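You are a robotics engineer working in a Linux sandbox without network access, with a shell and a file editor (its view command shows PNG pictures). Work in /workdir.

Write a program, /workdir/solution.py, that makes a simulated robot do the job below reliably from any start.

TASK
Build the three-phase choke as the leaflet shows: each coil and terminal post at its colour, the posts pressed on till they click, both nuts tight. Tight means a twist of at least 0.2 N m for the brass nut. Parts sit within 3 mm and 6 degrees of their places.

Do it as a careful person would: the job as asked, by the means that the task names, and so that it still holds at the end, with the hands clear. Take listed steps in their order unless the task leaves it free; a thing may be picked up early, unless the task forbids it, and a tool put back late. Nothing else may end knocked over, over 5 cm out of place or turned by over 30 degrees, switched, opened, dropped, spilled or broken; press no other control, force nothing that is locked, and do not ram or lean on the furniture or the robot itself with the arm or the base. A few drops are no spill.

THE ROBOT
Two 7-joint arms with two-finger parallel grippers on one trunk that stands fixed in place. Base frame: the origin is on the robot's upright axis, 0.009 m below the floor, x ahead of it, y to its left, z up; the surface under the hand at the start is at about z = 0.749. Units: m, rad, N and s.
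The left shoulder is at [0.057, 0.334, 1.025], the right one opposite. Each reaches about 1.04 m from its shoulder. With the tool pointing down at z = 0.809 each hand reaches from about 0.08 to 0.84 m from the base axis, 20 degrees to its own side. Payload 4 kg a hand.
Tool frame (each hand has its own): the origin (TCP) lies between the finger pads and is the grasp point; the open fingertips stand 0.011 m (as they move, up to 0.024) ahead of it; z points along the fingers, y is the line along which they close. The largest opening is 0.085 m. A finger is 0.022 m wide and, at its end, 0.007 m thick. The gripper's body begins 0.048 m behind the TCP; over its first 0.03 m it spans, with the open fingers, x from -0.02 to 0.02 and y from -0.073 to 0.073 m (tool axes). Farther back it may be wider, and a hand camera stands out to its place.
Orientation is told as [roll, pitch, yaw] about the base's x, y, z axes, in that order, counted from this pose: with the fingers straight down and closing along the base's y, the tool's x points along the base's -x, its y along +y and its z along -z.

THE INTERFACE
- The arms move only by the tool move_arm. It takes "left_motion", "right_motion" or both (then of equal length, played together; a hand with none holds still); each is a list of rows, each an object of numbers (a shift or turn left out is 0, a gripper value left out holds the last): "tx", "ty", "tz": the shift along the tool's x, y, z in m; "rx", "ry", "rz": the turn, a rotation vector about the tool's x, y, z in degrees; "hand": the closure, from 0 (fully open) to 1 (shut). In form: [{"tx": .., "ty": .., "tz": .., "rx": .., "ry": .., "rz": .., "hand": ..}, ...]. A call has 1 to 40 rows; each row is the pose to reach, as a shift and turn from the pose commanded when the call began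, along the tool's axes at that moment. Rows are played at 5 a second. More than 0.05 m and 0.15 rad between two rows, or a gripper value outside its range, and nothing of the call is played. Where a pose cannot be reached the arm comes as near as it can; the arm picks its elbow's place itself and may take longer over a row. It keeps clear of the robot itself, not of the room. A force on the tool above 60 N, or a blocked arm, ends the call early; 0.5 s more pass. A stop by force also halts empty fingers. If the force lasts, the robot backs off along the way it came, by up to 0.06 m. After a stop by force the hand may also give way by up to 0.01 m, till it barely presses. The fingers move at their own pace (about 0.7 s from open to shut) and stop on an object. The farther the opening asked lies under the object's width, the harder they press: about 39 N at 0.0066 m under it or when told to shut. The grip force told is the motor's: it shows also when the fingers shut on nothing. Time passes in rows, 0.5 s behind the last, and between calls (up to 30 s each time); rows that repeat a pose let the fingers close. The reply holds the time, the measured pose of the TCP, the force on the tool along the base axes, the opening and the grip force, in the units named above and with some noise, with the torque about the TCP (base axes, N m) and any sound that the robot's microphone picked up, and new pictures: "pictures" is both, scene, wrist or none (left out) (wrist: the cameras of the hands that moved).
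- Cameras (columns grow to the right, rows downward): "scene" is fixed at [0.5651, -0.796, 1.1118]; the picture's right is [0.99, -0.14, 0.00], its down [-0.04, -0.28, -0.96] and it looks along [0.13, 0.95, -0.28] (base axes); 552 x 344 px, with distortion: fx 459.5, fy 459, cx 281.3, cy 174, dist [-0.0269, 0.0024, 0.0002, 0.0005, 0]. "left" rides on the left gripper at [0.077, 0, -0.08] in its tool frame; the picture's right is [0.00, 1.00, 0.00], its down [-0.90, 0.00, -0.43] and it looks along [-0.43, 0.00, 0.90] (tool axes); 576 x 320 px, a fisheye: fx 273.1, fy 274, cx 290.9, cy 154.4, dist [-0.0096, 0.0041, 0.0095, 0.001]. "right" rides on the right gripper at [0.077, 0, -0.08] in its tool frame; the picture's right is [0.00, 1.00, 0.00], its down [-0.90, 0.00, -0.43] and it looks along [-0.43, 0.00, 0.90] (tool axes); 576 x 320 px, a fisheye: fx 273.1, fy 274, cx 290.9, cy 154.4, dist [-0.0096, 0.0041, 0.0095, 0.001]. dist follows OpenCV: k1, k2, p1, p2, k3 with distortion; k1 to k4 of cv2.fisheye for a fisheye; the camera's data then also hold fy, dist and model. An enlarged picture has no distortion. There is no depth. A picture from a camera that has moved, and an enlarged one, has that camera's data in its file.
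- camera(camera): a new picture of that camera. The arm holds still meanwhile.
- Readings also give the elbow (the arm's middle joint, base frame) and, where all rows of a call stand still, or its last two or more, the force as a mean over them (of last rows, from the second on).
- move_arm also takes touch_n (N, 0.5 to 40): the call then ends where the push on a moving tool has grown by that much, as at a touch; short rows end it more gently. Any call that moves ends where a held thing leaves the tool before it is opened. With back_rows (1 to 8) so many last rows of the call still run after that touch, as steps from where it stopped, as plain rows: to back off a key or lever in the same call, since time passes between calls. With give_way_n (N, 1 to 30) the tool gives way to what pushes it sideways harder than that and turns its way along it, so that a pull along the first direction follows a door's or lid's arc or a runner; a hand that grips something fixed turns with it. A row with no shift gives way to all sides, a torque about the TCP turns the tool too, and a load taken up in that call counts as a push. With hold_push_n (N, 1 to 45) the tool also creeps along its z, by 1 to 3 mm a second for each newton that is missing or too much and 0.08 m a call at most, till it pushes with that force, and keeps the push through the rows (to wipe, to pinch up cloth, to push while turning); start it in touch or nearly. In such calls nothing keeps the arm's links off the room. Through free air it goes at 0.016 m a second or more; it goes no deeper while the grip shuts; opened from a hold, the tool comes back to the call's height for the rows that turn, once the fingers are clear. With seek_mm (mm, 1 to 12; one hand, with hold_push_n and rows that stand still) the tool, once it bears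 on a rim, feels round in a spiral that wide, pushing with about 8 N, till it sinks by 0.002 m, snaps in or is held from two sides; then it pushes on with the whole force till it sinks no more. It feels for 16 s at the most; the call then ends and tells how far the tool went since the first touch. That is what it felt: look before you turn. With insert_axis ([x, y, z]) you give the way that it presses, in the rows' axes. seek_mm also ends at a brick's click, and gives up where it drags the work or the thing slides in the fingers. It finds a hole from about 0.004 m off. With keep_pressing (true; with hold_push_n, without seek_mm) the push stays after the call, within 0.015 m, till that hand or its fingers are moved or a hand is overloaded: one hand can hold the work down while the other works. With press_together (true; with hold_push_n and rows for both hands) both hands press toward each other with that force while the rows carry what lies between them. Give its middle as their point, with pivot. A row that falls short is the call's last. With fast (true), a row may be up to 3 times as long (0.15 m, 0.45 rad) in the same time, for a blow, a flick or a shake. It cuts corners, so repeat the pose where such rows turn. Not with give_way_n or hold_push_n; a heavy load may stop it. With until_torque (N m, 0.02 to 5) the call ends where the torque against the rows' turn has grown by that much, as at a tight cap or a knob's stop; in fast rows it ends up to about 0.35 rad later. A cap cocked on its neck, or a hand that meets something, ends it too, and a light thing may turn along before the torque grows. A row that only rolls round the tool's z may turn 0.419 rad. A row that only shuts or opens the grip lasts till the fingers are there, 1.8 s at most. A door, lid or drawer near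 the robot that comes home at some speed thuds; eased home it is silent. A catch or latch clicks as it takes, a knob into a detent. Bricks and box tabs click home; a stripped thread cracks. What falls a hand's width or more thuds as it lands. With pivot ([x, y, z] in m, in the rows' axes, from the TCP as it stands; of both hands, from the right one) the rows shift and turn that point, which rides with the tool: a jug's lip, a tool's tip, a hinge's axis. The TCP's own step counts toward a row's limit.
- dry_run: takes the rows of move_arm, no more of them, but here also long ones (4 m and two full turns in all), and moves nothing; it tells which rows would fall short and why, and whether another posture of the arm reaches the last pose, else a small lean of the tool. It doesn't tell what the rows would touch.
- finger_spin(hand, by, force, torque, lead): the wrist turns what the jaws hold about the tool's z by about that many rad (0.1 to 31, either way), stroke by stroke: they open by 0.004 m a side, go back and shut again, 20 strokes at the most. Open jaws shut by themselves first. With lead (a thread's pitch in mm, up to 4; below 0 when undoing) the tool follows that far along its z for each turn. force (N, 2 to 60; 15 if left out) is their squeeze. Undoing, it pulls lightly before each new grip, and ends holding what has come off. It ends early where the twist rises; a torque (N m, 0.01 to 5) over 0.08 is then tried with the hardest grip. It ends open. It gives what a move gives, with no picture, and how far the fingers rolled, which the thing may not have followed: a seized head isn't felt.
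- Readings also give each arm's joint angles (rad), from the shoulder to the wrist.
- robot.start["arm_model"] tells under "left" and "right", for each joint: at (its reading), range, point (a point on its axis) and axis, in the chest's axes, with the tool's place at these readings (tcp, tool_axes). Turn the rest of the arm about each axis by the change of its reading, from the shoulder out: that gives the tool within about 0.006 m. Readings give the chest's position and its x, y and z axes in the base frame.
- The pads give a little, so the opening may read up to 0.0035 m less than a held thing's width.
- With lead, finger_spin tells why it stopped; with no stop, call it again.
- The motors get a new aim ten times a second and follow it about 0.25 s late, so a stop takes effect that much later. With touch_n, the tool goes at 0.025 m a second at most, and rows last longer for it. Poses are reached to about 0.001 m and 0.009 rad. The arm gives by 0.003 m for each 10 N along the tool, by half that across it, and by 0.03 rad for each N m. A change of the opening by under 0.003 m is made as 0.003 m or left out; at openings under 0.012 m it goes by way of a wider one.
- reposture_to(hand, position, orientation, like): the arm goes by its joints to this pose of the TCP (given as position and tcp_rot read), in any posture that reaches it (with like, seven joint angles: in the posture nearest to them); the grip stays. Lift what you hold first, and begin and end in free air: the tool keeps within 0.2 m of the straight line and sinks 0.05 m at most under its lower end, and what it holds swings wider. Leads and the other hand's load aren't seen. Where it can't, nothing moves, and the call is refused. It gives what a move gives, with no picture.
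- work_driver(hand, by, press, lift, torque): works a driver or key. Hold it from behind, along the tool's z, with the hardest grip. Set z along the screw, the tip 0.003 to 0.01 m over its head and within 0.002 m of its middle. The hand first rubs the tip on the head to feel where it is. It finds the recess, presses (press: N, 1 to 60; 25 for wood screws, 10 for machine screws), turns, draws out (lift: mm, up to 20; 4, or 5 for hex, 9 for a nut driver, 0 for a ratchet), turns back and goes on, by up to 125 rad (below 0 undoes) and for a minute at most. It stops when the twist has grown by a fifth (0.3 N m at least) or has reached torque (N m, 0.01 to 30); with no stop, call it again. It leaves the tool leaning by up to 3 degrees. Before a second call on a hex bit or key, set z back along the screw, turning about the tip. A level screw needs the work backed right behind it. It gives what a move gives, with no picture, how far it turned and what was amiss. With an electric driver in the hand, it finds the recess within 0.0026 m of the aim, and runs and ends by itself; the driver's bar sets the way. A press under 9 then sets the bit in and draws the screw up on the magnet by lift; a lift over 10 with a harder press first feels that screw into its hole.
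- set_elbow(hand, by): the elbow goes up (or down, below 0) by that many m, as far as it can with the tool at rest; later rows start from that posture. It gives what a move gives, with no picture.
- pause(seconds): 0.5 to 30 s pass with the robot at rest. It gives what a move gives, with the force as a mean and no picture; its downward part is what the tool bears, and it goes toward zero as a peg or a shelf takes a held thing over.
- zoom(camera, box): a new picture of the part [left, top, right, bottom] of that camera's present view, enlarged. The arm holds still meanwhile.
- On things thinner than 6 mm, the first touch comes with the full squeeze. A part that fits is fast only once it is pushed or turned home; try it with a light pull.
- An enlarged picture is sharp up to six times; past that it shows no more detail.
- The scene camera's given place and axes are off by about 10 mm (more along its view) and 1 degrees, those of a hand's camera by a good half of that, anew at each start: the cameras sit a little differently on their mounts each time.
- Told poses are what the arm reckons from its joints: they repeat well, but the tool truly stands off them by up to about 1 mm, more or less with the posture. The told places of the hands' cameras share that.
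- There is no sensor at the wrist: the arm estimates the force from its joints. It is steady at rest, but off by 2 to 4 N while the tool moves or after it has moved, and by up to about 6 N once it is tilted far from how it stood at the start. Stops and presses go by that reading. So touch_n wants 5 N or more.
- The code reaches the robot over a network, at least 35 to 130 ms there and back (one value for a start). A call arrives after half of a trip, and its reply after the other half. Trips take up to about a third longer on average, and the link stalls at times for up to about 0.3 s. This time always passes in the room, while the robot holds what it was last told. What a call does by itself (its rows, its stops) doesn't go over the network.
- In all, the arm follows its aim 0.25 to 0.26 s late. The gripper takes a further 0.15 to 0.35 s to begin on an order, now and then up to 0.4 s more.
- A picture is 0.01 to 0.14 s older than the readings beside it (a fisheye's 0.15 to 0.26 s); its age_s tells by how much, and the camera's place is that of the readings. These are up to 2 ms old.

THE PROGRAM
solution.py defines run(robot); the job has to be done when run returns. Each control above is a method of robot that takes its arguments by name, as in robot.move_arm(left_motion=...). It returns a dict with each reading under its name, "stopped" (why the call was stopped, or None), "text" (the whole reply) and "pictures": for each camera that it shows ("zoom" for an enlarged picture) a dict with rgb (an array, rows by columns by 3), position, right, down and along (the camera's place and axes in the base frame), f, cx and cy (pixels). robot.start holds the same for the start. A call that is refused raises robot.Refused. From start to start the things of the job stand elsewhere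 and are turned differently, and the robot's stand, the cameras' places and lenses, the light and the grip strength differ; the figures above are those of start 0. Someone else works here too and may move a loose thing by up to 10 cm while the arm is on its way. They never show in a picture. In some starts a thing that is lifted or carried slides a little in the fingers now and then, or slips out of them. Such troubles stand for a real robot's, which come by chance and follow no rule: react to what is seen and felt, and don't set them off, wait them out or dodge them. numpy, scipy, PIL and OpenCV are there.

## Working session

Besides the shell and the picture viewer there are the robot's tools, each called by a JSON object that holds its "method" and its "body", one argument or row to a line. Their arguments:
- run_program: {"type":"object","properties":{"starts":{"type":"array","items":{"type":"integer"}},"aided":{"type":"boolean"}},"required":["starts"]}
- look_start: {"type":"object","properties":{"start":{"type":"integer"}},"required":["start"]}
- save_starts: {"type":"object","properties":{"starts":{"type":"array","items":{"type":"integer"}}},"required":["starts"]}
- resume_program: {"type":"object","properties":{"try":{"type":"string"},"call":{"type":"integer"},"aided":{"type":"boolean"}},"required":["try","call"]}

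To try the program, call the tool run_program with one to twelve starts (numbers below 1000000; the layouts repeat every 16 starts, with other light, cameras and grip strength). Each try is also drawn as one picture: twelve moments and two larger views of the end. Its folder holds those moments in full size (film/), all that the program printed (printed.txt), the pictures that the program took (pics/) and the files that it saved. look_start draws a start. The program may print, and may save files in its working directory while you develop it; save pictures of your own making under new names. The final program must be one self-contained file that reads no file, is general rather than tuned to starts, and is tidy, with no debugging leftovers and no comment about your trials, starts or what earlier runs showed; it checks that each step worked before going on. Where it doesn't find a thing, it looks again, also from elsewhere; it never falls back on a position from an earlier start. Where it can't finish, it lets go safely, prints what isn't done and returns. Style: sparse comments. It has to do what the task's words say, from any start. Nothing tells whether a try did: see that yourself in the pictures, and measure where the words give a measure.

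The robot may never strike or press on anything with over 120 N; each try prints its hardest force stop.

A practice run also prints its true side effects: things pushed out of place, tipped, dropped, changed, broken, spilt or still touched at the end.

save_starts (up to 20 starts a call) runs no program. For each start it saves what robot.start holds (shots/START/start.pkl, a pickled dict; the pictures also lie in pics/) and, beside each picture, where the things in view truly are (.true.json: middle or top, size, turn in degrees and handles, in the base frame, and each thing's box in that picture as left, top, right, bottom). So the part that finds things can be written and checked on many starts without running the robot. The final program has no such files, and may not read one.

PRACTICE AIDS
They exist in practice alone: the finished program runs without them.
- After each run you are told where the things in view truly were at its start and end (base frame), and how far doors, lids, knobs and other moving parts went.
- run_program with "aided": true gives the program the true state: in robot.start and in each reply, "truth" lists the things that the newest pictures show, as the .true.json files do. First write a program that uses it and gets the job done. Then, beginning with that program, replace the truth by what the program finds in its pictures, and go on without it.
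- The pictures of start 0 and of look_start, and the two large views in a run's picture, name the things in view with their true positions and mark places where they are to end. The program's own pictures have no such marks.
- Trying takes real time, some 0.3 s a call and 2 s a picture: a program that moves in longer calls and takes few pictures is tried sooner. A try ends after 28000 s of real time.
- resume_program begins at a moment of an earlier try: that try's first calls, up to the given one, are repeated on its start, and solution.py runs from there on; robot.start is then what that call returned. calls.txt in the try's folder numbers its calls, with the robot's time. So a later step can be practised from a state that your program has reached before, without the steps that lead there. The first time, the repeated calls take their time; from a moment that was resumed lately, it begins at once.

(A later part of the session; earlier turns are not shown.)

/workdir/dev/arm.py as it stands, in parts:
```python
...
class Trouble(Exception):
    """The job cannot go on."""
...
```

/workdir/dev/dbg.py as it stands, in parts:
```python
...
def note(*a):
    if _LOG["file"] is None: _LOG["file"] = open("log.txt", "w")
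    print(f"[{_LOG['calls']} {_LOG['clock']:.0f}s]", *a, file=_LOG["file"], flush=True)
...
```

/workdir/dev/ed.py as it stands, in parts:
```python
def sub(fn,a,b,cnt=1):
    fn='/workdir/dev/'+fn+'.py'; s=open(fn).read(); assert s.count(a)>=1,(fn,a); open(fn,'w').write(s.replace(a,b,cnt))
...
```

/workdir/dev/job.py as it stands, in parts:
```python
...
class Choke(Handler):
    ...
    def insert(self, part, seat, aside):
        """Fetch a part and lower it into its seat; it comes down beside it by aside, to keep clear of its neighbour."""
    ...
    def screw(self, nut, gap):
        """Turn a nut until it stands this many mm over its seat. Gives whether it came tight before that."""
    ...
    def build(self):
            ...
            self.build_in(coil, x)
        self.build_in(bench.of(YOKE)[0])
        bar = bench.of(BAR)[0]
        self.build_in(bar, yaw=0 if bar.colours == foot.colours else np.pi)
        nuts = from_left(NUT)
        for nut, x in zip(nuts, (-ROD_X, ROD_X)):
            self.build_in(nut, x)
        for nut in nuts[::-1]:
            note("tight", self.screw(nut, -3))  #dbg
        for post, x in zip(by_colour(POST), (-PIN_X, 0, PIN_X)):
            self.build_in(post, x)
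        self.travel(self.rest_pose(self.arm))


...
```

```bash
cd /workdir && cat dev/arm.py dev/world.py
```

```text
from vision import *

# ---------------------------------------------------------------- the arms

DOWNWARD = np.diag([-1.0, 1.0, -1.0])
UPPER_ARM, FOREARM, WRIST_TO_TCP = 0.4208, 0.3144, 0.3095
LONGEST_REACH = 0.727
WIDEST = 0.085
POSTURES = {"left": [-0.35, 0.45, -0.85, 1.5, 0.33, 1.35, 2.6], "right": [-0.3, 0.45, -0.85, 1.5, 0.33, 1.35, 2.6]}


class Trouble(Exception):
    """The job cannot go on."""


class Mishap(Trouble):
    """A step went wrong in a way that may be mended."""


def tool_pose(position, heading=0.0, lean=0.0):
    """Fingers down and leaning ahead by lean; at heading 0 they close along y, with the camera on the robot's side."""
    return pose(position, Rotation.from_euler("yz", (-lean, heading)).as_matrix() @ DOWNWARD)


def closure(width):
    return float(np.interp(width, (0, 0.0171, 0.0428, 0.065, WIDEST), (1, 0.8, 0.5, 0.24, 0)))


class Arm:
    def __init__(self, robot, name):
        self.robot, self.name = robot, name
        self.side = 1 if name == "left" else -1
        start = robot.start
        self.shoulder = np.add(start["chest position"], start["arm_model"][name]["point"][1])
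        self.shoulder[:2] = np.add(start["chest position"], start["arm_model"][name]["point"][0])[:2]
        self.heard = []
        self.read(start)
        self.lens = start["pictures"][name]
        self.told_mount = self.mount = inverse(self.tool) @ self.told_camera(self.lens)
        self.aim, self.doubt = self.tool, np.diag([0.002 ** 2] * 3 + [0.01 ** 2] * 3)

    @staticmethod
    def told_camera(picture):
        axes = np.c_[picture["right"], picture["down"], picture["along"]]
        return pose(picture["position"], Rotation.from_matrix(axes).as_matrix())

    def read(self, reply):
        self.reply = reply
        self.tool = pose(reply[self.name + "_position"],
                         Rotation.from_euler("xyz", reply[self.name + "_tcp_rot"]).as_matrix() @ DOWNWARD)
        self.width = float(reply[self.name + "_grip_width"])
        self.force = np.array(reply[self.name + "_force"], float)
        self.joints = np.array(reply[self.name + "_joint angles"], float)
        self.heard += re.findall("[a-z]+", str(reply.get("heard") or ""))

    def lose_aim(self):
        self.aim, self.doubt = self.tool, np.diag([0.004 ** 2] * 3 + [0.015 ** 2] * 3)

    def trim_aim(self):
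        """In free air the reading scatters round the commanded pose: filter it into the estimate of that pose."""
        gain = self.doubt @ np.linalg.inv(self.doubt + np.diag([0.00035 ** 2] * 3 + [0.005 ** 2] * 3))
        step = gain @ np.r_[self.tool[:3, 3] - self.aim[:3, 3], turn_of(self.tool @ inverse(self.aim))]
        self.aim = pose(self.aim[:3, 3] + step[:3], pose(turn=step[3:])[:3, :3] @ self.aim[:3, :3])
        self.doubt = self.doubt - gain @ self.doubt + np.diag([0.00006 ** 2] * 3 + [0.0003 ** 2] * 3)

    def play(self, frames, width=None, **options):
        """Go through these tool poses, one a row. Gives why the arm stopped early, or None."""
        for first in range(0, len(frames), 40):
            batch, rows = frames[first:first + 40], []
            for frame in batch:
                step = inverse(self.aim) @ frame
                values = np.round(np.r_[step[:3, 3], np.degrees(turn_of(step))], 6).tolist()
                rows.append(dict(zip(("tx", "ty", "tz", "rx", "ry", "rz"), values)))
                if width is not None:
                    rows[-1]["hand"] = closure(width)
            self.read(self.robot.move_arm(**{self.name + "_motion": rows}, **options))
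            stop = self.reply["stopped"] or ("out of reach" if "out of reach" in self.reply["text"] else None)
            way = batch[-1][:3, 3] - self.aim[:3, 3]
            carry = np.eye(6)
            carry[:3, 3:] = np.cross(way, np.eye(3))
            self.doubt = carry @ self.doubt @ carry.T
            if "hold_push_n" in options or "give_way_n" in options or (stop and "row's line" not in stop):
                self.lose_aim()
            elif stop:
                self.aim = shifted(self.aim, unit(way) * (unit(way) @ (self.tool - self.aim)[:3, 3]))
                self.doubt[:3, :3] += 0.0006 ** 2 * np.outer(unit(way), unit(way))
            else:
                self.aim = batch[-1]
            if stop:
                return stop
        return None

    def heading(self, frame):
        """A pose's turn about the upright, counted within the wrist's range, and the lean that remains."""
        turn = frame[:3, :3] @ DOWNWARD
        middle = 2.1 * self.side
        heading = middle + wrap(np.arctan2(turn[1, 0] - turn[0, 1], turn[0, 0] + turn[1, 1]) - middle)
        return heading, turn_of(pose(turn=turn) @ flat(0, 0, 0, -heading))

    def between(self, start, end, step=0.03):
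        (heading_a, lean_a), (heading_b, lean_b) = self.heading(start), self.heading(end)
        way = (end - start)[:3, 3]
        turn = np.hypot(heading_b - heading_a, length(lean_b - lean_a))
        count = max(1, int(np.ceil(max(length(way) / step, turn / 0.115) - 1e-6)))
        return [pose(start[:3, 3] + share * way, lean_a + share * (lean_b - lean_a))
                @ tool_pose((0, 0, 0), heading_a + share * (heading_b - heading_a))
                for share in np.arange(1, count + 1) / count]

    def glide(self, frames, width=None):
        """Move through free air and come to rest."""
        stop = self.play(frames + frames[-1:], width)
        if stop:
            raise Mishap(f"the {self.name} arm stopped: {stop}")
        self.trim_aim()

    def go(self, frame, width=None, step=0.03):
        self.glide(self.between(self.aim, frame, step), width)

    def shift(self, way, step=0.01):
        self.go(shifted(self.aim, way), None, step)

    def settle(self, frame, point=(0, 0, 0)):
        """Take this pose as truly as the arm can, above all at one point of the tool frame."""
        self.go(frame, None, 0.012)
        for _ in range(3):
            error = turn_of(frame @ inverse(self.tool))
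            note("    settle", np.round(error * 1e3, 1), np.round((frame - self.tool)[:3, 3] * 1e3, 2))  #dbg
            if length(error) < 0.0045:
                break
            self.go(pose(frame[:3, 3], pose(turn=error)[:3, :3] @ self.aim[:3, :3]))
        self.shift(place(frame, point) - self.aim[:3, 3] - self.tool[:3, :3] @ point)

    def feel(self, *legs, force=7.0):
        """Shift the tool along legs (way, step) until it touches something. Gives whether it did."""
        frames = [self.aim]
        for way, step in legs:
            frames += self.between(frames[-1], shifted(frames[-1], way), step)
        stop = self.play(frames[1:] + frames[-1:], touch_n=force)
        if stop and "force" not in stop:
            raise Mishap(f"the {self.name} arm stopped: {stop}")
        return stop is not None

    def sink(self, height, careful=0.0, force=7.0):
        """Feel down to this height of the tool, slowly over the first careful metres and the last few mm."""
        depth = self.aim[2, 3] - height
        first = min(careful, depth)
        middle = max(depth - first - 0.008, 0)
        legs = ((first, 0.0012), (middle, 0.004), (depth - first - middle, 0.0012))
        return self.feel(*((-UP * way, step) for way, step in legs if way > 0), force=force)

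    def press(self, most):
        """Push down, harder and harder, until something snaps; then take the load off again."""
        start, zero, sounds = self.aim, self.force, len(self.heard)
        for _ in range(14):
            push = self.force - zero
            if push[2] > most or "snap" in self.heard[sounds:]:
                break
            step = np.r_[push[:2] * 0.2 * MM, -np.clip(most + 2 - push[2], 2, 12) * 0.4 * MM]
            stop = self.play([shifted(self.aim, share * step) for share in (0.5, 1, 1)])
            note("    press", np.round((self.aim - start)[:3, 3] * 1e3, 1), np.round((self.tool - start)[:3, 3] * 1e3, 1), self.force - zero)  #dbg
            if stop:
                break
        for _ in range(3):
            push = self.force - zero
            goal = pose(self.tool[:3, 3], start[:3, :3]) if push[2] > 12 else shifted(self.aim, push * 0.3 * MM)
            self.play(self.between(self.aim, goal, 0.003) + [goal])
            note("    ease", np.round((self.aim - start)[:3, 3] * 1e3, 1), np.round((self.tool - start)[:3, 3] * 1e3, 1), self.force - zero)  #dbg
            if length(self.force - zero) < 6:
                break

    def spin(self, angle, pitch, torque):
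        """Screw what lies between the fingers. Gives how far they rolled, and whether the twist stopped them."""
        self.read(self.robot.finger_spin(hand=self.name, by=float(angle), lead=float(np.sign(angle) * pitch), torque=torque))
        self.lose_aim()
        return float(self.reply.get("fingers rolled", 0)), bool(re.search("twist|too hard", self.reply["stopped"] or ""))

    def set_width(self, width):
        self.play([self.aim] * 3, width)

    def pulled_in(self, frame):
        """This pose, drawn level towards the shoulder until the arm is long enough."""
        span = frame[:3, 3] - WRIST_TO_TCP * frame[:3, 2] - self.shoulder
        excess = length(span[:2]) - np.sqrt(max(LONGEST_REACH ** 2 - span[2] ** 2, 0.01))
        return shifted(frame, np.r_[-max(excess, 0) * unit(span[:2]), 0])

    def strain(self, frame):
        """0 for an easy pose, growing towards the joints' ends, infinite beyond them."""
        span = frame[:3, 3] - WRIST_TO_TCP * frame[:3, 2] - self.shoulder
        reach = length(span)
        if not 0.27 < reach <= LONGEST_REACH + 1e-6:
            return np.inf
        line = span / reach
        outward = unit(np.cross(UP, line))
        along = (UPPER_ARM ** 2 - FOREARM ** 2 + reach ** 2) / (2 * reach)
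        bow = np.cos(0.35) * np.cross(line, outward) + np.sin(0.35) * self.side * outward
        forearm = unit(span - along * line - np.sqrt(UPPER_ARM ** 2 - along ** 2) * bow)
        hinge = unit(np.cross(forearm, frame[:3, 2]))
        twist = np.arccos(np.clip(hinge @ np.cross(bow, line), -1, 1))
        bend = np.arccos(np.clip(forearm @ frame[:3, 2], -1, 1))
        roll = wrap(np.pi + self.side * np.arctan2(hinge @ frame[:3, 0], hinge @ frame[:3, 1]) - 1) + 1
        if not (0.25 < bend < 2.0 and twist < 2.0 and -1.5 < roll < 3.2):
            return np.inf
        return float(max(reach - 0.69, 0) * 15 + max(0.5 - bend, 0) * 2 + max(roll - 2.8, 0) * 2 + max(twist - 1.2, 0))

    def unwind(self, frame):
        """Take the usual posture, elbow up and out, at this pose."""
        angles = Rotation.from_matrix(frame[:3, :3] @ DOWNWARD).as_euler("xyz")
        self.read(self.robot.reposture_to(hand=self.name, position=frame[:3, 3].tolist(),
                                          orientation=angles.tolist(), like=POSTURES[self.name]))
        self.lose_aim()

    def vantage(self, point, distance, aside=0.0):
        """The most upright pose from which the camera sees a point from this distance, clear of the fingers."""
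        way = point - self.shoulder
        heading = np.arctan2(way[1], way[0]) * 0.5 + self.side * aside
        for lean in np.arange(0, 1.0, 0.05):
            frame = tool_pose((0, 0, 0), heading, lean)
            frame[:3, 3] = point - place(frame @ self.mount, (0, -0.17 * distance, distance))
            if self.strain(frame) < 0.6:
                break
        return self.pulled_in(frame)

    def look(self, points):
        """An enlarged picture that takes in these points of the base frame."""
        seen = place(inverse(self.tool @ self.mount), points)
        angle = np.arctan2(np.linalg.norm(seen[:, :2], axis=1), seen[:, 2])
        pixels = unit(seen[:, :2]) * angle[:, None] * self.lens["f"] + (self.lens["cx"], self.lens["cy"])
        size = np.array(self.lens["rgb"].shape[1::-1])
        low, high = np.clip(pixels.min(0), 0, size), np.clip(pixels.max(0), 0, size)
        half = max((high - low).max() / 2, 24)
        middle = np.clip((low + high) / 2, 24, size - 24)
        box = np.r_[np.maximum(middle - half, 0), np.minimum(middle + half, size)]
        picture = self.robot.zoom(camera=self.name, box=[int(edge) for edge in box])["pictures"]["zoom"]
        return View(picture, self.told_camera(picture) @ inverse(self.told_mount), self.mount, self.width)

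    def calibrate(self):
        """Find how the camera truly sits on the hand. Gives whether the fingers were clearly seen."""
        self.mount, views = self.told_mount, []
        for width, spots in ((WIDEST, (-0.043, 0.043)), (0.03, (0,))):
            self.play([self.aim] * 4, width)
            for y in spots:
                views.append(self.look(place(self.tool, lattice((0.022, 0.022, 0), 0.022) * (1, 1.4, 1) + (0, y, -0.002))))
        score, self.mount = fit_mount(views)
        return score > 0.7
from arm import *

# ---------------------------------------------------------------- what lies where

CHROMAS = {"red": 0.52 * np.exp(0.2j), "yellow": 0.54 * np.exp(0.72j), "blue": 0.18 * np.exp(-2.4j)}
WORK_AREA = (0.65, 0.0), (0.35, 0.45)
QUARTER = np.pi / 2
LEANS = tuple(np.arange(-9, 10) / 10)
TIPPING = (0.7, 0.8, 0.9, 1.2, QUARTER, 1.95, -0.7, -0.8, -0.9, -QUARTER)


class Grasp:
    """A tool pose in a part's frame. The pads reach down to low (mm) and, if edge is given, no farther across than it."""

    def __init__(self, width, low, heading, lean, middle=0.0, edge=None, cost=0.0):
        corner = 11 * (abs(np.cos(lean)) + abs(np.sin(lean)))
        ahead = max(middle - low - corner, 0) * np.tan(lean) if edge is None else np.copysign(1, lean) * (edge - corner)
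        self.width, self.cost = width * MM, cost + abs(wrap(lean, QUARTER) if abs(lean) > 1 else lean) + 0.3 * max(-lean, 0)
        self.frame = (flat(0, 0, 0, heading) @ tool_pose((ahead * MM, 0, (low + corner) * MM), 0, lean)
                      @ pose((0, 0, 0.011 - tip_depth(self.width))))


def grasps(width, low, headings=(0.0,), leans=LEANS, **options):
    return [Grasp(width, low, heading, lean, **options) for heading in headings for lean in leans]


def fallen_grasps(width, low, edge, heading=0.0, leans=TIPPING):
    return grasps(width, low, (heading,), leans, edge=edge, cost=0.5)


class Kind:
    """A sort of part. It looks the same in so many turns about its upright; falls are the other ways it can lie."""

    def __init__(self, name, shape, looks, turns, holds, falls=(), reversible=False):
        self.name, self.shape, self.looks, self.round = name, shape, looks, turns > 2
        self.grasps = sorted(holds, key=lambda grasp: grasp.cost)
        self.centre = np.array([0, 0, shape.skin[:, 2].max() / 2])
        self.falls = [self.resting(turn) for turn in falls]
        self.turns = [flat(0, 0, 0, 2 * np.pi * k / turns) for k in range(turns)]
        self.symmetries = self.turns + [self.resting((0, np.pi, 0)) @ turn for turn in self.turns if reversible]

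    def resting(self, turn):
        """The pose in which a part that is turned like this lies on the table, its centre over the origin."""
        frame = pose(turn=turn)
        return shifted(frame, -np.r_[place(frame, self.centre)[:2], place(frame, self.shape.skin)[:, 2].min()])


FOOT = Kind("foot", foot_shape(), "marked", 1, grasps(38.4, 8, (0, np.pi)))
BAR = Kind("clamp bar", bar_shape(), "marked", 1, grasps(38, 1.8, (0, np.pi)))
YOKE = Kind("yoke", yoke_shape(), "dark", 2, grasps(30, 2.5))
COIL = Kind("coil", coil_shape(), "coloured", 2, grasps(56, 22, middle=46) + grasps(46, 22, (QUARTER,), middle=46, cost=0.5),
            [(QUARTER, 0, 0), (0, QUARTER, 0)], True)
PACK = Kind("pack", pack_shape(), "dark", 2, grasps(20, 50, (QUARTER,), LEANS[9:], edge=4) + fallen_grasps(20, 32, 4.4, QUARTER),
            [(QUARTER, 0, 0)])
SLEEVE = Kind("sleeve", sleeve_shape(), "red", 24, grasps(15, 68, middle=84) + fallen_grasps(15, 55, 6.9), [(0, QUARTER, 0)], True)
NUT = Kind("nut", nut_shape(), "yellow", 24,
           grasps(25.3, 3) + fallen_grasps(25.3, 0.8, 11.8) + fallen_grasps(25.3, -16, 11.8, leans=(2.35, -2.35)),
           [(0, QUARTER, 0), (0, np.pi, 0)])
POST = Kind("post", post_shape(), "coloured", 24, grasps(20, 4.5) + fallen_grasps(20, 0.8, 9.3), [(0, QUARTER, 0)])
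RACK = Kind("rack of packs", rack_shape(), "dark", 2, [])
KIT = ((FOOT, 1), (BAR, 1), (COIL, 3), (SLEEVE, 2), (RACK, 1), (YOKE, 1), (POST, 3), (NUT, 2))
ROD_TOP, LEG_TOP, PIN_TOP, KNURL = rod_top_shape(), leg_top_shape(), pin_top_shape(), knurl_shape()


def colour_name(chroma):
    return min(CHROMAS, key=lambda name: abs(CHROMAS[name] - chroma))


class Part:
    """One thing of the kit, with the colours of its patches. Once it is built in, it moves with the foot."""

    def __init__(self, kind, frame, chromas, score):
        self.kind, self.frame, self.chromas, self.score = kind, frame, chromas, score
        self.colours, self.built = [colour_name(chroma) for chroma in chromas], False

    def __str__(self):
        return f"{self.colours[0]} {self.kind.name}" if self.kind.looks == "coloured" else self.kind.name

    def centre(self):
        return place(self.frame, self.kind.centre)

    def likeness(self, colour):
        return self.score - 0.5 * abs(self.chromas[0] - CHROMAS[colour]) * (self.kind.looks == "coloured")


class Relief:
    """The height of all that stands on the table, each thing widened by a margin."""

    CORNER, SIZE = np.array([0.0, -0.8]), (1200, 1600)

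    def __init__(self, solids, table, margin):
        self.heights = np.full(self.SIZE, table, np.float32)
        hulls = [place(frame, hull) for shape, frame in solids for hull in shape.hulls()]
        angle = np.arange(12) * np.pi / 6
        disc = margin * np.c_[np.cos(angle), np.sin(angle)]
        for hull in sorted(hulls, key=lambda hull: hull[:, 2].max()):
            cells = np.round((hull[:, None, :2] + disc - self.CORNER).reshape(-1, 2)[:, ::-1] / MM).astype(np.int32)
            cv2.fillConvexPoly(self.heights, cv2.convexHull(cells), float(hull[:, 2].max()))

    def rise(self, points):
        """How far these points would have to be raised to lie above everything."""
        i, j = np.clip(np.round((points[:, :2] - self.CORNER) / MM).astype(int), 0, np.subtract(self.SIZE, 1)).T
        return float((self.heights[i, j] - points[:, 2]).max())


class Bench:
    def __init__(self):
        self.table, self.parts, self.holders, self.reserved, self.spread = 0.74, [], {}, [], None

    def of(self, kind):
        return [part for part in self.parts if part.kind is kind]

    @property
    def foot(self):
        return self.of(FOOT)[0]

    def solids(self, *ignored):
        return [(part.kind.shape, part.frame) for part in self.parts if part not in ignored] + list(self.holders.values())

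    def put(self, part, frame):
        for other in self.parts:
            if other.built and part.kind is FOOT:
                other.frame = frame @ inverse(part.frame) @ other.frame
        part.frame = frame
        self.table = self.foot.frame[2, 3]

    def footprint(self, kind, frame):
        """Points just above the table that a part covers at this pose."""
        return place(frame, kind.shape.skin) * (1, 1, 0) + UP * (self.table + 0.002)

    def relief(self, margin, *ignored):
        return Relief(self.solids(*ignored), self.table, margin)

    def around(self, frame, *ignored):
        return [solid for solid in self.solids(*ignored) if length((solid[1] - frame)[:3, 3]) < 0.22]

    def appraise(self, kind, views, frame, ignored):
        """The part that the views show at this pose, or None if its colours or its place rule it out."""
        sights = [Sight(view, kind.shape, None, self.around(frame, *ignored)) for view in views]
        sights = [sight for sight in sights if sight.exposure(frame) > 0.3]
        tints = [tint(sights, frame, patch) for patch in range(len(kind.shape.patches))]
        if None in tints:
            return None
        colours = [colour_name(chroma) for chroma, _ in tints]
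        plausible = {"marked": len(set(colours)) == 3, "dark": tints[0][1] < 0.85 and abs(tints[0][0]) < 0.45,
                     "coloured": True}.get(kind.looks, colours == [kind.looks])
        if not plausible:
            return None
        fits = [best_fit([sight], [frame], lattice((0.005, 0.005, 0), MM), MM, self.leeway(kind, frame), None, 1)
                for sight in sights]
        shares = np.array([sight.exposure(frame) for sight in sights])
        scores = np.array([score for score, _ in fits])
        shift = np.average([(fit - frame)[:3, 3] for _, fit in fits], 0, shares * scores ** 2 + 1e-9)
        return Part(kind, shifted(frame, shift), [chroma for chroma, _ in tints], shares @ scores / max(shares.sum(), 0.6))

    def leeway(self, kind, frame):
        """How freely a fit may move a part that rests on the table."""
        height = 0.0004 if self.of(FOOT) else 0.02
        return 0.02, 0.02, height, 0.002, 0.002, 1e-5 if kind.round and abs(frame[2, 2]) > 0.7 else 0.2

    def candidates(self, kind, views, middle, reach, ignored=(), fallen=False):
        """All that looks like this kind of part within reach of a point of the table, the likeliest first."""
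        ways = [pose((0, 0, RACK_FLOOR * MM))] if kind in (PACK, SLEEVE) else []
        ways += [np.eye(4)] * (fallen or not ways) + kind.falls * fallen
        relief, found = self.relief(0, *ignored), []
        for way in ways:
            radius = np.linalg.norm(place(way, kind.shape.skin)[:, :2], axis=1).max()
            slack = float(np.clip(radius / 14, 0.0015, 0.004))
            upright = abs(way[2, 2]) > 0.7
            span = np.pi if upright else 2 * np.pi
            count = 1 if kind.round and upright else int(span * radius / slack / 2)
            rests = [flat(0, 0, 0, span * k / count) @ way for k in range(count)]
            leads = [(*lead, view) for view in views
                     for lead in scan(view, kind.shape, rests, np.r_[middle[:2], self.table], reach, slack)]
            for _, frame, view in distinct(leads, 0.008, 14):
                for turn in ((0, np.pi) if kind is FOOT else (0,)):
                    fit = refine([Sight(view, kind.shape)], frame @ flat(0, 0, 0, turn), self.leeway(kind, frame), None,
                                 (1.5 * slack / MM, slack / MM, 2.0, 1.5))
                    centre = place(fit, kind.centre)
                    if relief.rise(np.array([[*centre[:2], self.table]])) < (0.03 if kind in self.holders else 0.002):
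                        found.append(self.appraise(kind, views, fit, ignored))
        leads = [(part.score, pose(part.centre()), part) for part in found if part and part.score > 0.42]
        return [part for *_, part in distinct(leads, 0.018, 12)]

    def take_stock(self, views):
        """Find the whole kit in these views. Gives the names of what is missing."""
        self.parts, self.holders, missing = [], {}, []
        for kind, count in KIT:
            found = self.candidates(kind, views, *WORK_AREA)[:7]
            note("candidates", *(f"{part} {part.score:.2f}" for part in found))  #dbg
            if kind.looks == "coloured" and len(found) >= count:
                found = max(permutations(found, count), key=lambda parts: sum(map(Part.likeness, parts, CHROMAS)))
                for part, colour in zip(found, CHROMAS):
                    part.colours = [colour]
            self.parts += found[:count]
            if len(found) < count or min(part.score for part in found[:count]) < 0.55:
                missing.append(kind.name)
            elif kind is FOOT:
                self.table = self.foot.frame[2, 3]
            elif kind is SLEEVE:
                first, second = (part.frame[:2, 3] for part in self.of(SLEEVE))
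                frame = flat(*(first + second) / 2, self.table, np.arctan2(*(second - first)[::-1]))
                self.holders[SLEEVE] = block_shape(45, 18, 23.7), frame
            elif kind is RACK:
                rack = self.parts.pop()
                self.holders[PACK] = block_shape(70, 62.4, 20), rack.frame
                self.parts += [Part(PACK, rack.frame @ pose((0, y * MM, RACK_FLOOR * MM)), rack.chromas, rack.score)
                               for y in (-RACK_PITCH, 0, RACK_PITCH)]
        if self.parts:
            spots = np.array([part.frame[:2, 3] for part in self.parts])
            front = spots * (0, 1) + (spots[:, 0].min() - 0.01, 0)
            self.spread = cv2.convexHull(np.float32([*spots, *front]))
        return missing
```

```bash
cd /workdir && cat dev/dbg.py dev/build.py dev/ed.py dev/dry.py lg.sh dry.sh; free -m; ls runs; du -sh runs
```

```text
import time as _time
np.set_printoptions(precision=4, suppress=True, linewidth=200)
_LOG = {"file": None, "n": 0, "clock": 0, "calls": 0}
def note(*a):
    if _LOG["file"] is None: _LOG["file"] = open("log.txt", "w")
    print(f"[{_LOG['calls']} {_LOG['clock']:.0f}s]", *a, file=_LOG["file"], flush=True)
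def mm(frame):
    return f"{np.round(frame[:3,3]*1e3,1)} {np.round(turn_of(frame)*1e3).astype(int)}"
def show(name, sights, frame):
    for k, s in enumerate(sights):
        im = np.clip(s.view.image[..., ::-1], 0, 255).astype(np.uint8).copy()
        for p in s.view.project(s.outline(frame, 2000)[0]): cv2.circle(im, (int(round(p[0])), int(round(p[1]))), 1, (0, 255, 0), -1)
        import pickle
        with open("fits.pkl", "ab") as f: pickle.dump((_LOG["calls"], name, s.view.f, s.view.centre, s.view.tool, s.view.camera, s.view.width, s.view.camera @ s.to_camera @ frame), f)
        cv2.imwrite(f"f{_LOG['calls']:04d}_{name.replace(' ','_')}{k}.jpg", im)
class Spy:
    def __init__(self, robot): self._r = robot; self.start = robot.start; self.Refused = robot.Refused
    def __getattr__(self, name):
        f = getattr(self._r, name)
        def call(**kw):
            _LOG["calls"] += 1
            r = f(**kw)
            _LOG["clock"] = r.get("clock", _LOG["clock"]) or _LOG["clock"]
            if r.get("truth"): _LOG["truth"] = r["truth"]
            odd = {k: v for k, v in r.items() if k not in self.start and "allow a turn" not in k and k not in ("truth",) and "mean force" not in k and "times; it has" not in k and not k.startswith("stopped")}
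            if (r.get("stopped") and "changed by as much" not in r["stopped"]) or odd: note("   ", name, str(r.get("stopped"))[:200], odd or "")
            return r
        return call
def hl(arm, frame):
    h, l = arm.heading(frame); return f"(h{h:.2f} l{length(l):.2f})"
import sys,re
final='final' in sys.argv
extra=[a for a in sys.argv[1:] if a!='final']
mods=['geo','parts','vision','arm','world','hands','job']+extra+([] if final else ['dbg'])
out=''
for m in mods:
    s=open(f'/workdir/dev/{m}.py').read()
    s=re.sub(r'^from (geo|parts|vision|arm|world|hands|job) import \*\n+','',s,flags=re.M)
    if final: s=re.sub(r'^.*#dbg\n','',s,flags=re.M)
    out+=s.rstrip('\n')+'\n\n\n'
open('/workdir/solution.py','w').write(out.rstrip('\n')+'\n')
def sub(fn,a,b,cnt=1):
    fn='/workdir/dev/'+fn+'.py'; s=open(fn).read(); assert s.count(a)>=1,(fn,a); open(fn,'w').write(s.replace(a,b,cnt))
def between(fn,a,b,new):
    fn='/workdir/dev/'+fn+'.py'; s=open(fn).read(); i=s.index(a); j=s.index(b,i) if b else len(s); open(fn,'w').write(s[:i]+new+s[j:])
"""Kinematic dry run of the whole job from the true places (no vision): python3 dev/dry.py starts..."""
import sys,pickle,time,importlib.util
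sys.path.insert(0,'/workdir/dev')
from off import truth,KEY
spec=importlib.util.spec_from_file_location('S','/workdir/solution.py'); S=importlib.util.module_from_spec(spec); spec.loader.exec_module(S)
globals().update({k:v for k,v in vars(S).items() if not k.startswith('__')})
class Mock:
    class Refused(Exception): pass
    def __init__(s,st):
        s.start=pickle.load(open(f'/workdir/shots/{st}/start.pkl','rb')); s.r={k:v for k,v in s.start.items()}; s.r['stopped']=None; s.r['text']=''
        s.P={h:pose(s.r[h+'_position'],Rotation.from_euler('xyz',s.r[h+'_tcp_rot']).as_matrix()@DOWNWARD) for h in('left','right')}; s.rows=0; s.bad=0
    def move_arm(s,**kw):
        h='left' if 'left_motion' in kw else 'right'; rows=kw[h+'_motion']; last=np.eye(4); c=s.c
        arm=c.arms[h=='right']
        for r in rows:
            T=pose([r['tx'],r['ty'],r['tz']],np.radians([r['rx'],r['ry'],r['rz']])); d=inverse(last)@T; last=T
            assert length(d[:3,3])<=.05 and length(turn_of(d))<=.15
            if arm.strain(s.P[h]@T)==np.inf and arm.strain(shifted(s.P[h]@T,(-.0002,0,0)))==np.inf: s.bad+=1; LOG.append('UNREACH '+str(c.load))
        s.rows+=len(rows); s.P[h]=s.P[h]@last
        s.r[h+'_position']=s.P[h][:3,3]; s.r[h+'_tcp_rot']=Rotation.from_matrix(s.P[h][:3,:3]@DOWNWARD).as_euler('xyz')
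        if 'hand' in rows[-1]:
            w=np.interp(rows[-1]['hand'],(0,.24,.5,.8,1),(.085,.065,.0428,.0171,0))
            s.r[h+'_grip_width']=w+.012*(sys._getframe(3).f_code.co_name in('grip','squeeze_core') and w<s.r[h+'_grip_width'])
        return s.r
    def finger_spin(s,hand,by,**k):
        s.r[hand+'_grip_width']=.038
        return {**s.r,'fingers rolled':min(by,13),'stopped':'twist' if getattr(s,'tight',0) else None}
    def reposture_to(s,hand,position,orientation,like):
        s.P[hand]=pose(position,Rotation.from_euler('xyz',orientation).as_matrix()@DOWNWARD); s.r[hand+'_position']=position; s.r[hand+'_tcp_rot']=orientation; return s.r
class Dry(Choke):
    def survey(s):
        b=s.bench; T=truth(s.st); b.table=T[0]['foot_top_z'][0]
        for a in s.arms: a.go(s.rest_pose(a))
        for kind in(FOOT,BAR,COIL,SLEEVE,PACK,YOKE,POST,NUT):
            for t in T:
                if KEY[kind.name.split()[-1]] in t['name'] and abs(t['centre'][1])<.5:
                    if kind is FOOT: b.table=t['foot_top_z'][0]
                    b.parts.append(Part(kind,flat(*t['centre'][:2],t['foot_top_z'][0],np.radians(t['yaw'])*(not kind.round)),list(CHROMAS.values()) if kind.looks=='marked' else [CHROMAS.get(t['name'].split()[0],0)],1))
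        f,g=(p.frame[:2,3] for p in b.of(SLEEVE)); b.holders[SLEEVE]=block_shape(45,18,23.7),flat(*(f+g)/2,b.table,np.arctan2(*(g-f)[::-1]))
        b.holders[PACK]=block_shape(70,62.4,20),flat(*np.mean([p.frame[:2,3] for p in b.of(PACK)],0),b.table,yaw_of(b.of(PACK)[0].frame))
        q=np.array([p.frame[:2,3] for p in b.parts]); b.spread=cv2.convexHull(np.float32([*q,*(q*(0,1)+(q[:,0].min()-.01,0))]))
    def locate(s,p,*a): s.bench.solids(); return p.frame
    def locate_load(s): pass
    def sits(s,p,seat,h): return True
    def screw(s,n,gap): s.robot.tight=gap<0; return super().screw(n,gap)
    def lower(s,g,rise,aside):
        t=g@inverse(s.held); s.travel(shifted(t,UP*rise)); s.arm.sink(t[2,3]+(.0077 if s.load.kind is NUT else 0)); return True
    def sight_of(s,*a): return None
S.best_fit=lambda s,f,*a:(1,f[0]); S.show=lambda *a:0
Arm.press=lambda s,m:s.heard.append('snap')
LOG=[]
def nt(*a):
    if a[0] in('plan',): LOG.append(f"{str(a[1])[:1]+str(a[1]).split()[-1][:4]}{'' if a[2]=='direct' else ' RELAY'} {a[3][0].upper()}{a[4]}")
    elif a[0] in('rake','move','MISHAP') or V: LOG.append(' '.join(map(str,a))+'\n'*V)
S.note=nt; V='-v' in sys.argv
if __name__=='__main__':
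  for st in [int(a) for a in sys.argv[1:] if a!='-v']:
    LOG.clear(); m=Mock(st); c=Dry(m); m.c=c; c.st=st; t=time.time()
    try: c.build()
    except Trouble as e: LOG.append('TROUBLE '+str(e))
    print(st,f'{time.time()-t:.0f}s rows {m.rows}:',' | '.join(l for k,l in enumerate(LOG) if not(k and l==LOG[k-1] and 'UNR' in l)))
#!/bin/bash
grep -v -e candidate -e "mean force': \[[^}]*right_mean[^}]*}$" -e "times; it has" -e settle -e "changed by as much" runs/$1/log.txt | sed 's/np.float64//g; s/array//g; s/  */ /g; s/\[ /[/g' | cut -c1-${2:-170}
#!/bin/bash
cd /workdir; (python3 dev/dry.py 0 1 2 3 4 5 6 7 > /tmp/a.txt 2>&1 & python3 dev/dry.py 8 9 10 11 12 13 14 15 > /tmp/b.txt 2>&1; wait); cat /tmp/a.txt /tmp/b.txt
               total        used        free      shared  buff/cache   available
Mem:            3984         311        3518          13         376        3673
Swap:              0           0           0
002_start0
003_start0
004_start2
005_start2
005_start7
005_start9
006_start9
007_start0
007_start1
007_start10
007_start12
007_start13
007_start14
007_start15
007_start3
007_start4
007_start5
007_start6
007_start8
008_start0
008_start1
008_start10
008_start13
008_start2
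008_start3
008_start5
008_start7
009_start2
010_start2
010_start7
011_start2
012_start0
012_start1
012_start13
012_start14
012_start3
012_start4
012_start5
012_start7
1.1G	runs
```

```bash
cd /workdir && python3 - <<'E'
import sys; sys.path.insert(0,'dev')
from ed import *
sub('job','''            note("tight", self.screw(nut, -3))  #dbg
''','''            if not self.screw(nut, -3):
                raise Trouble("a nut does not come tight")
''')
E
python3 dev/build.py && python3 -c "import solution"
```

```text
(no output)
```

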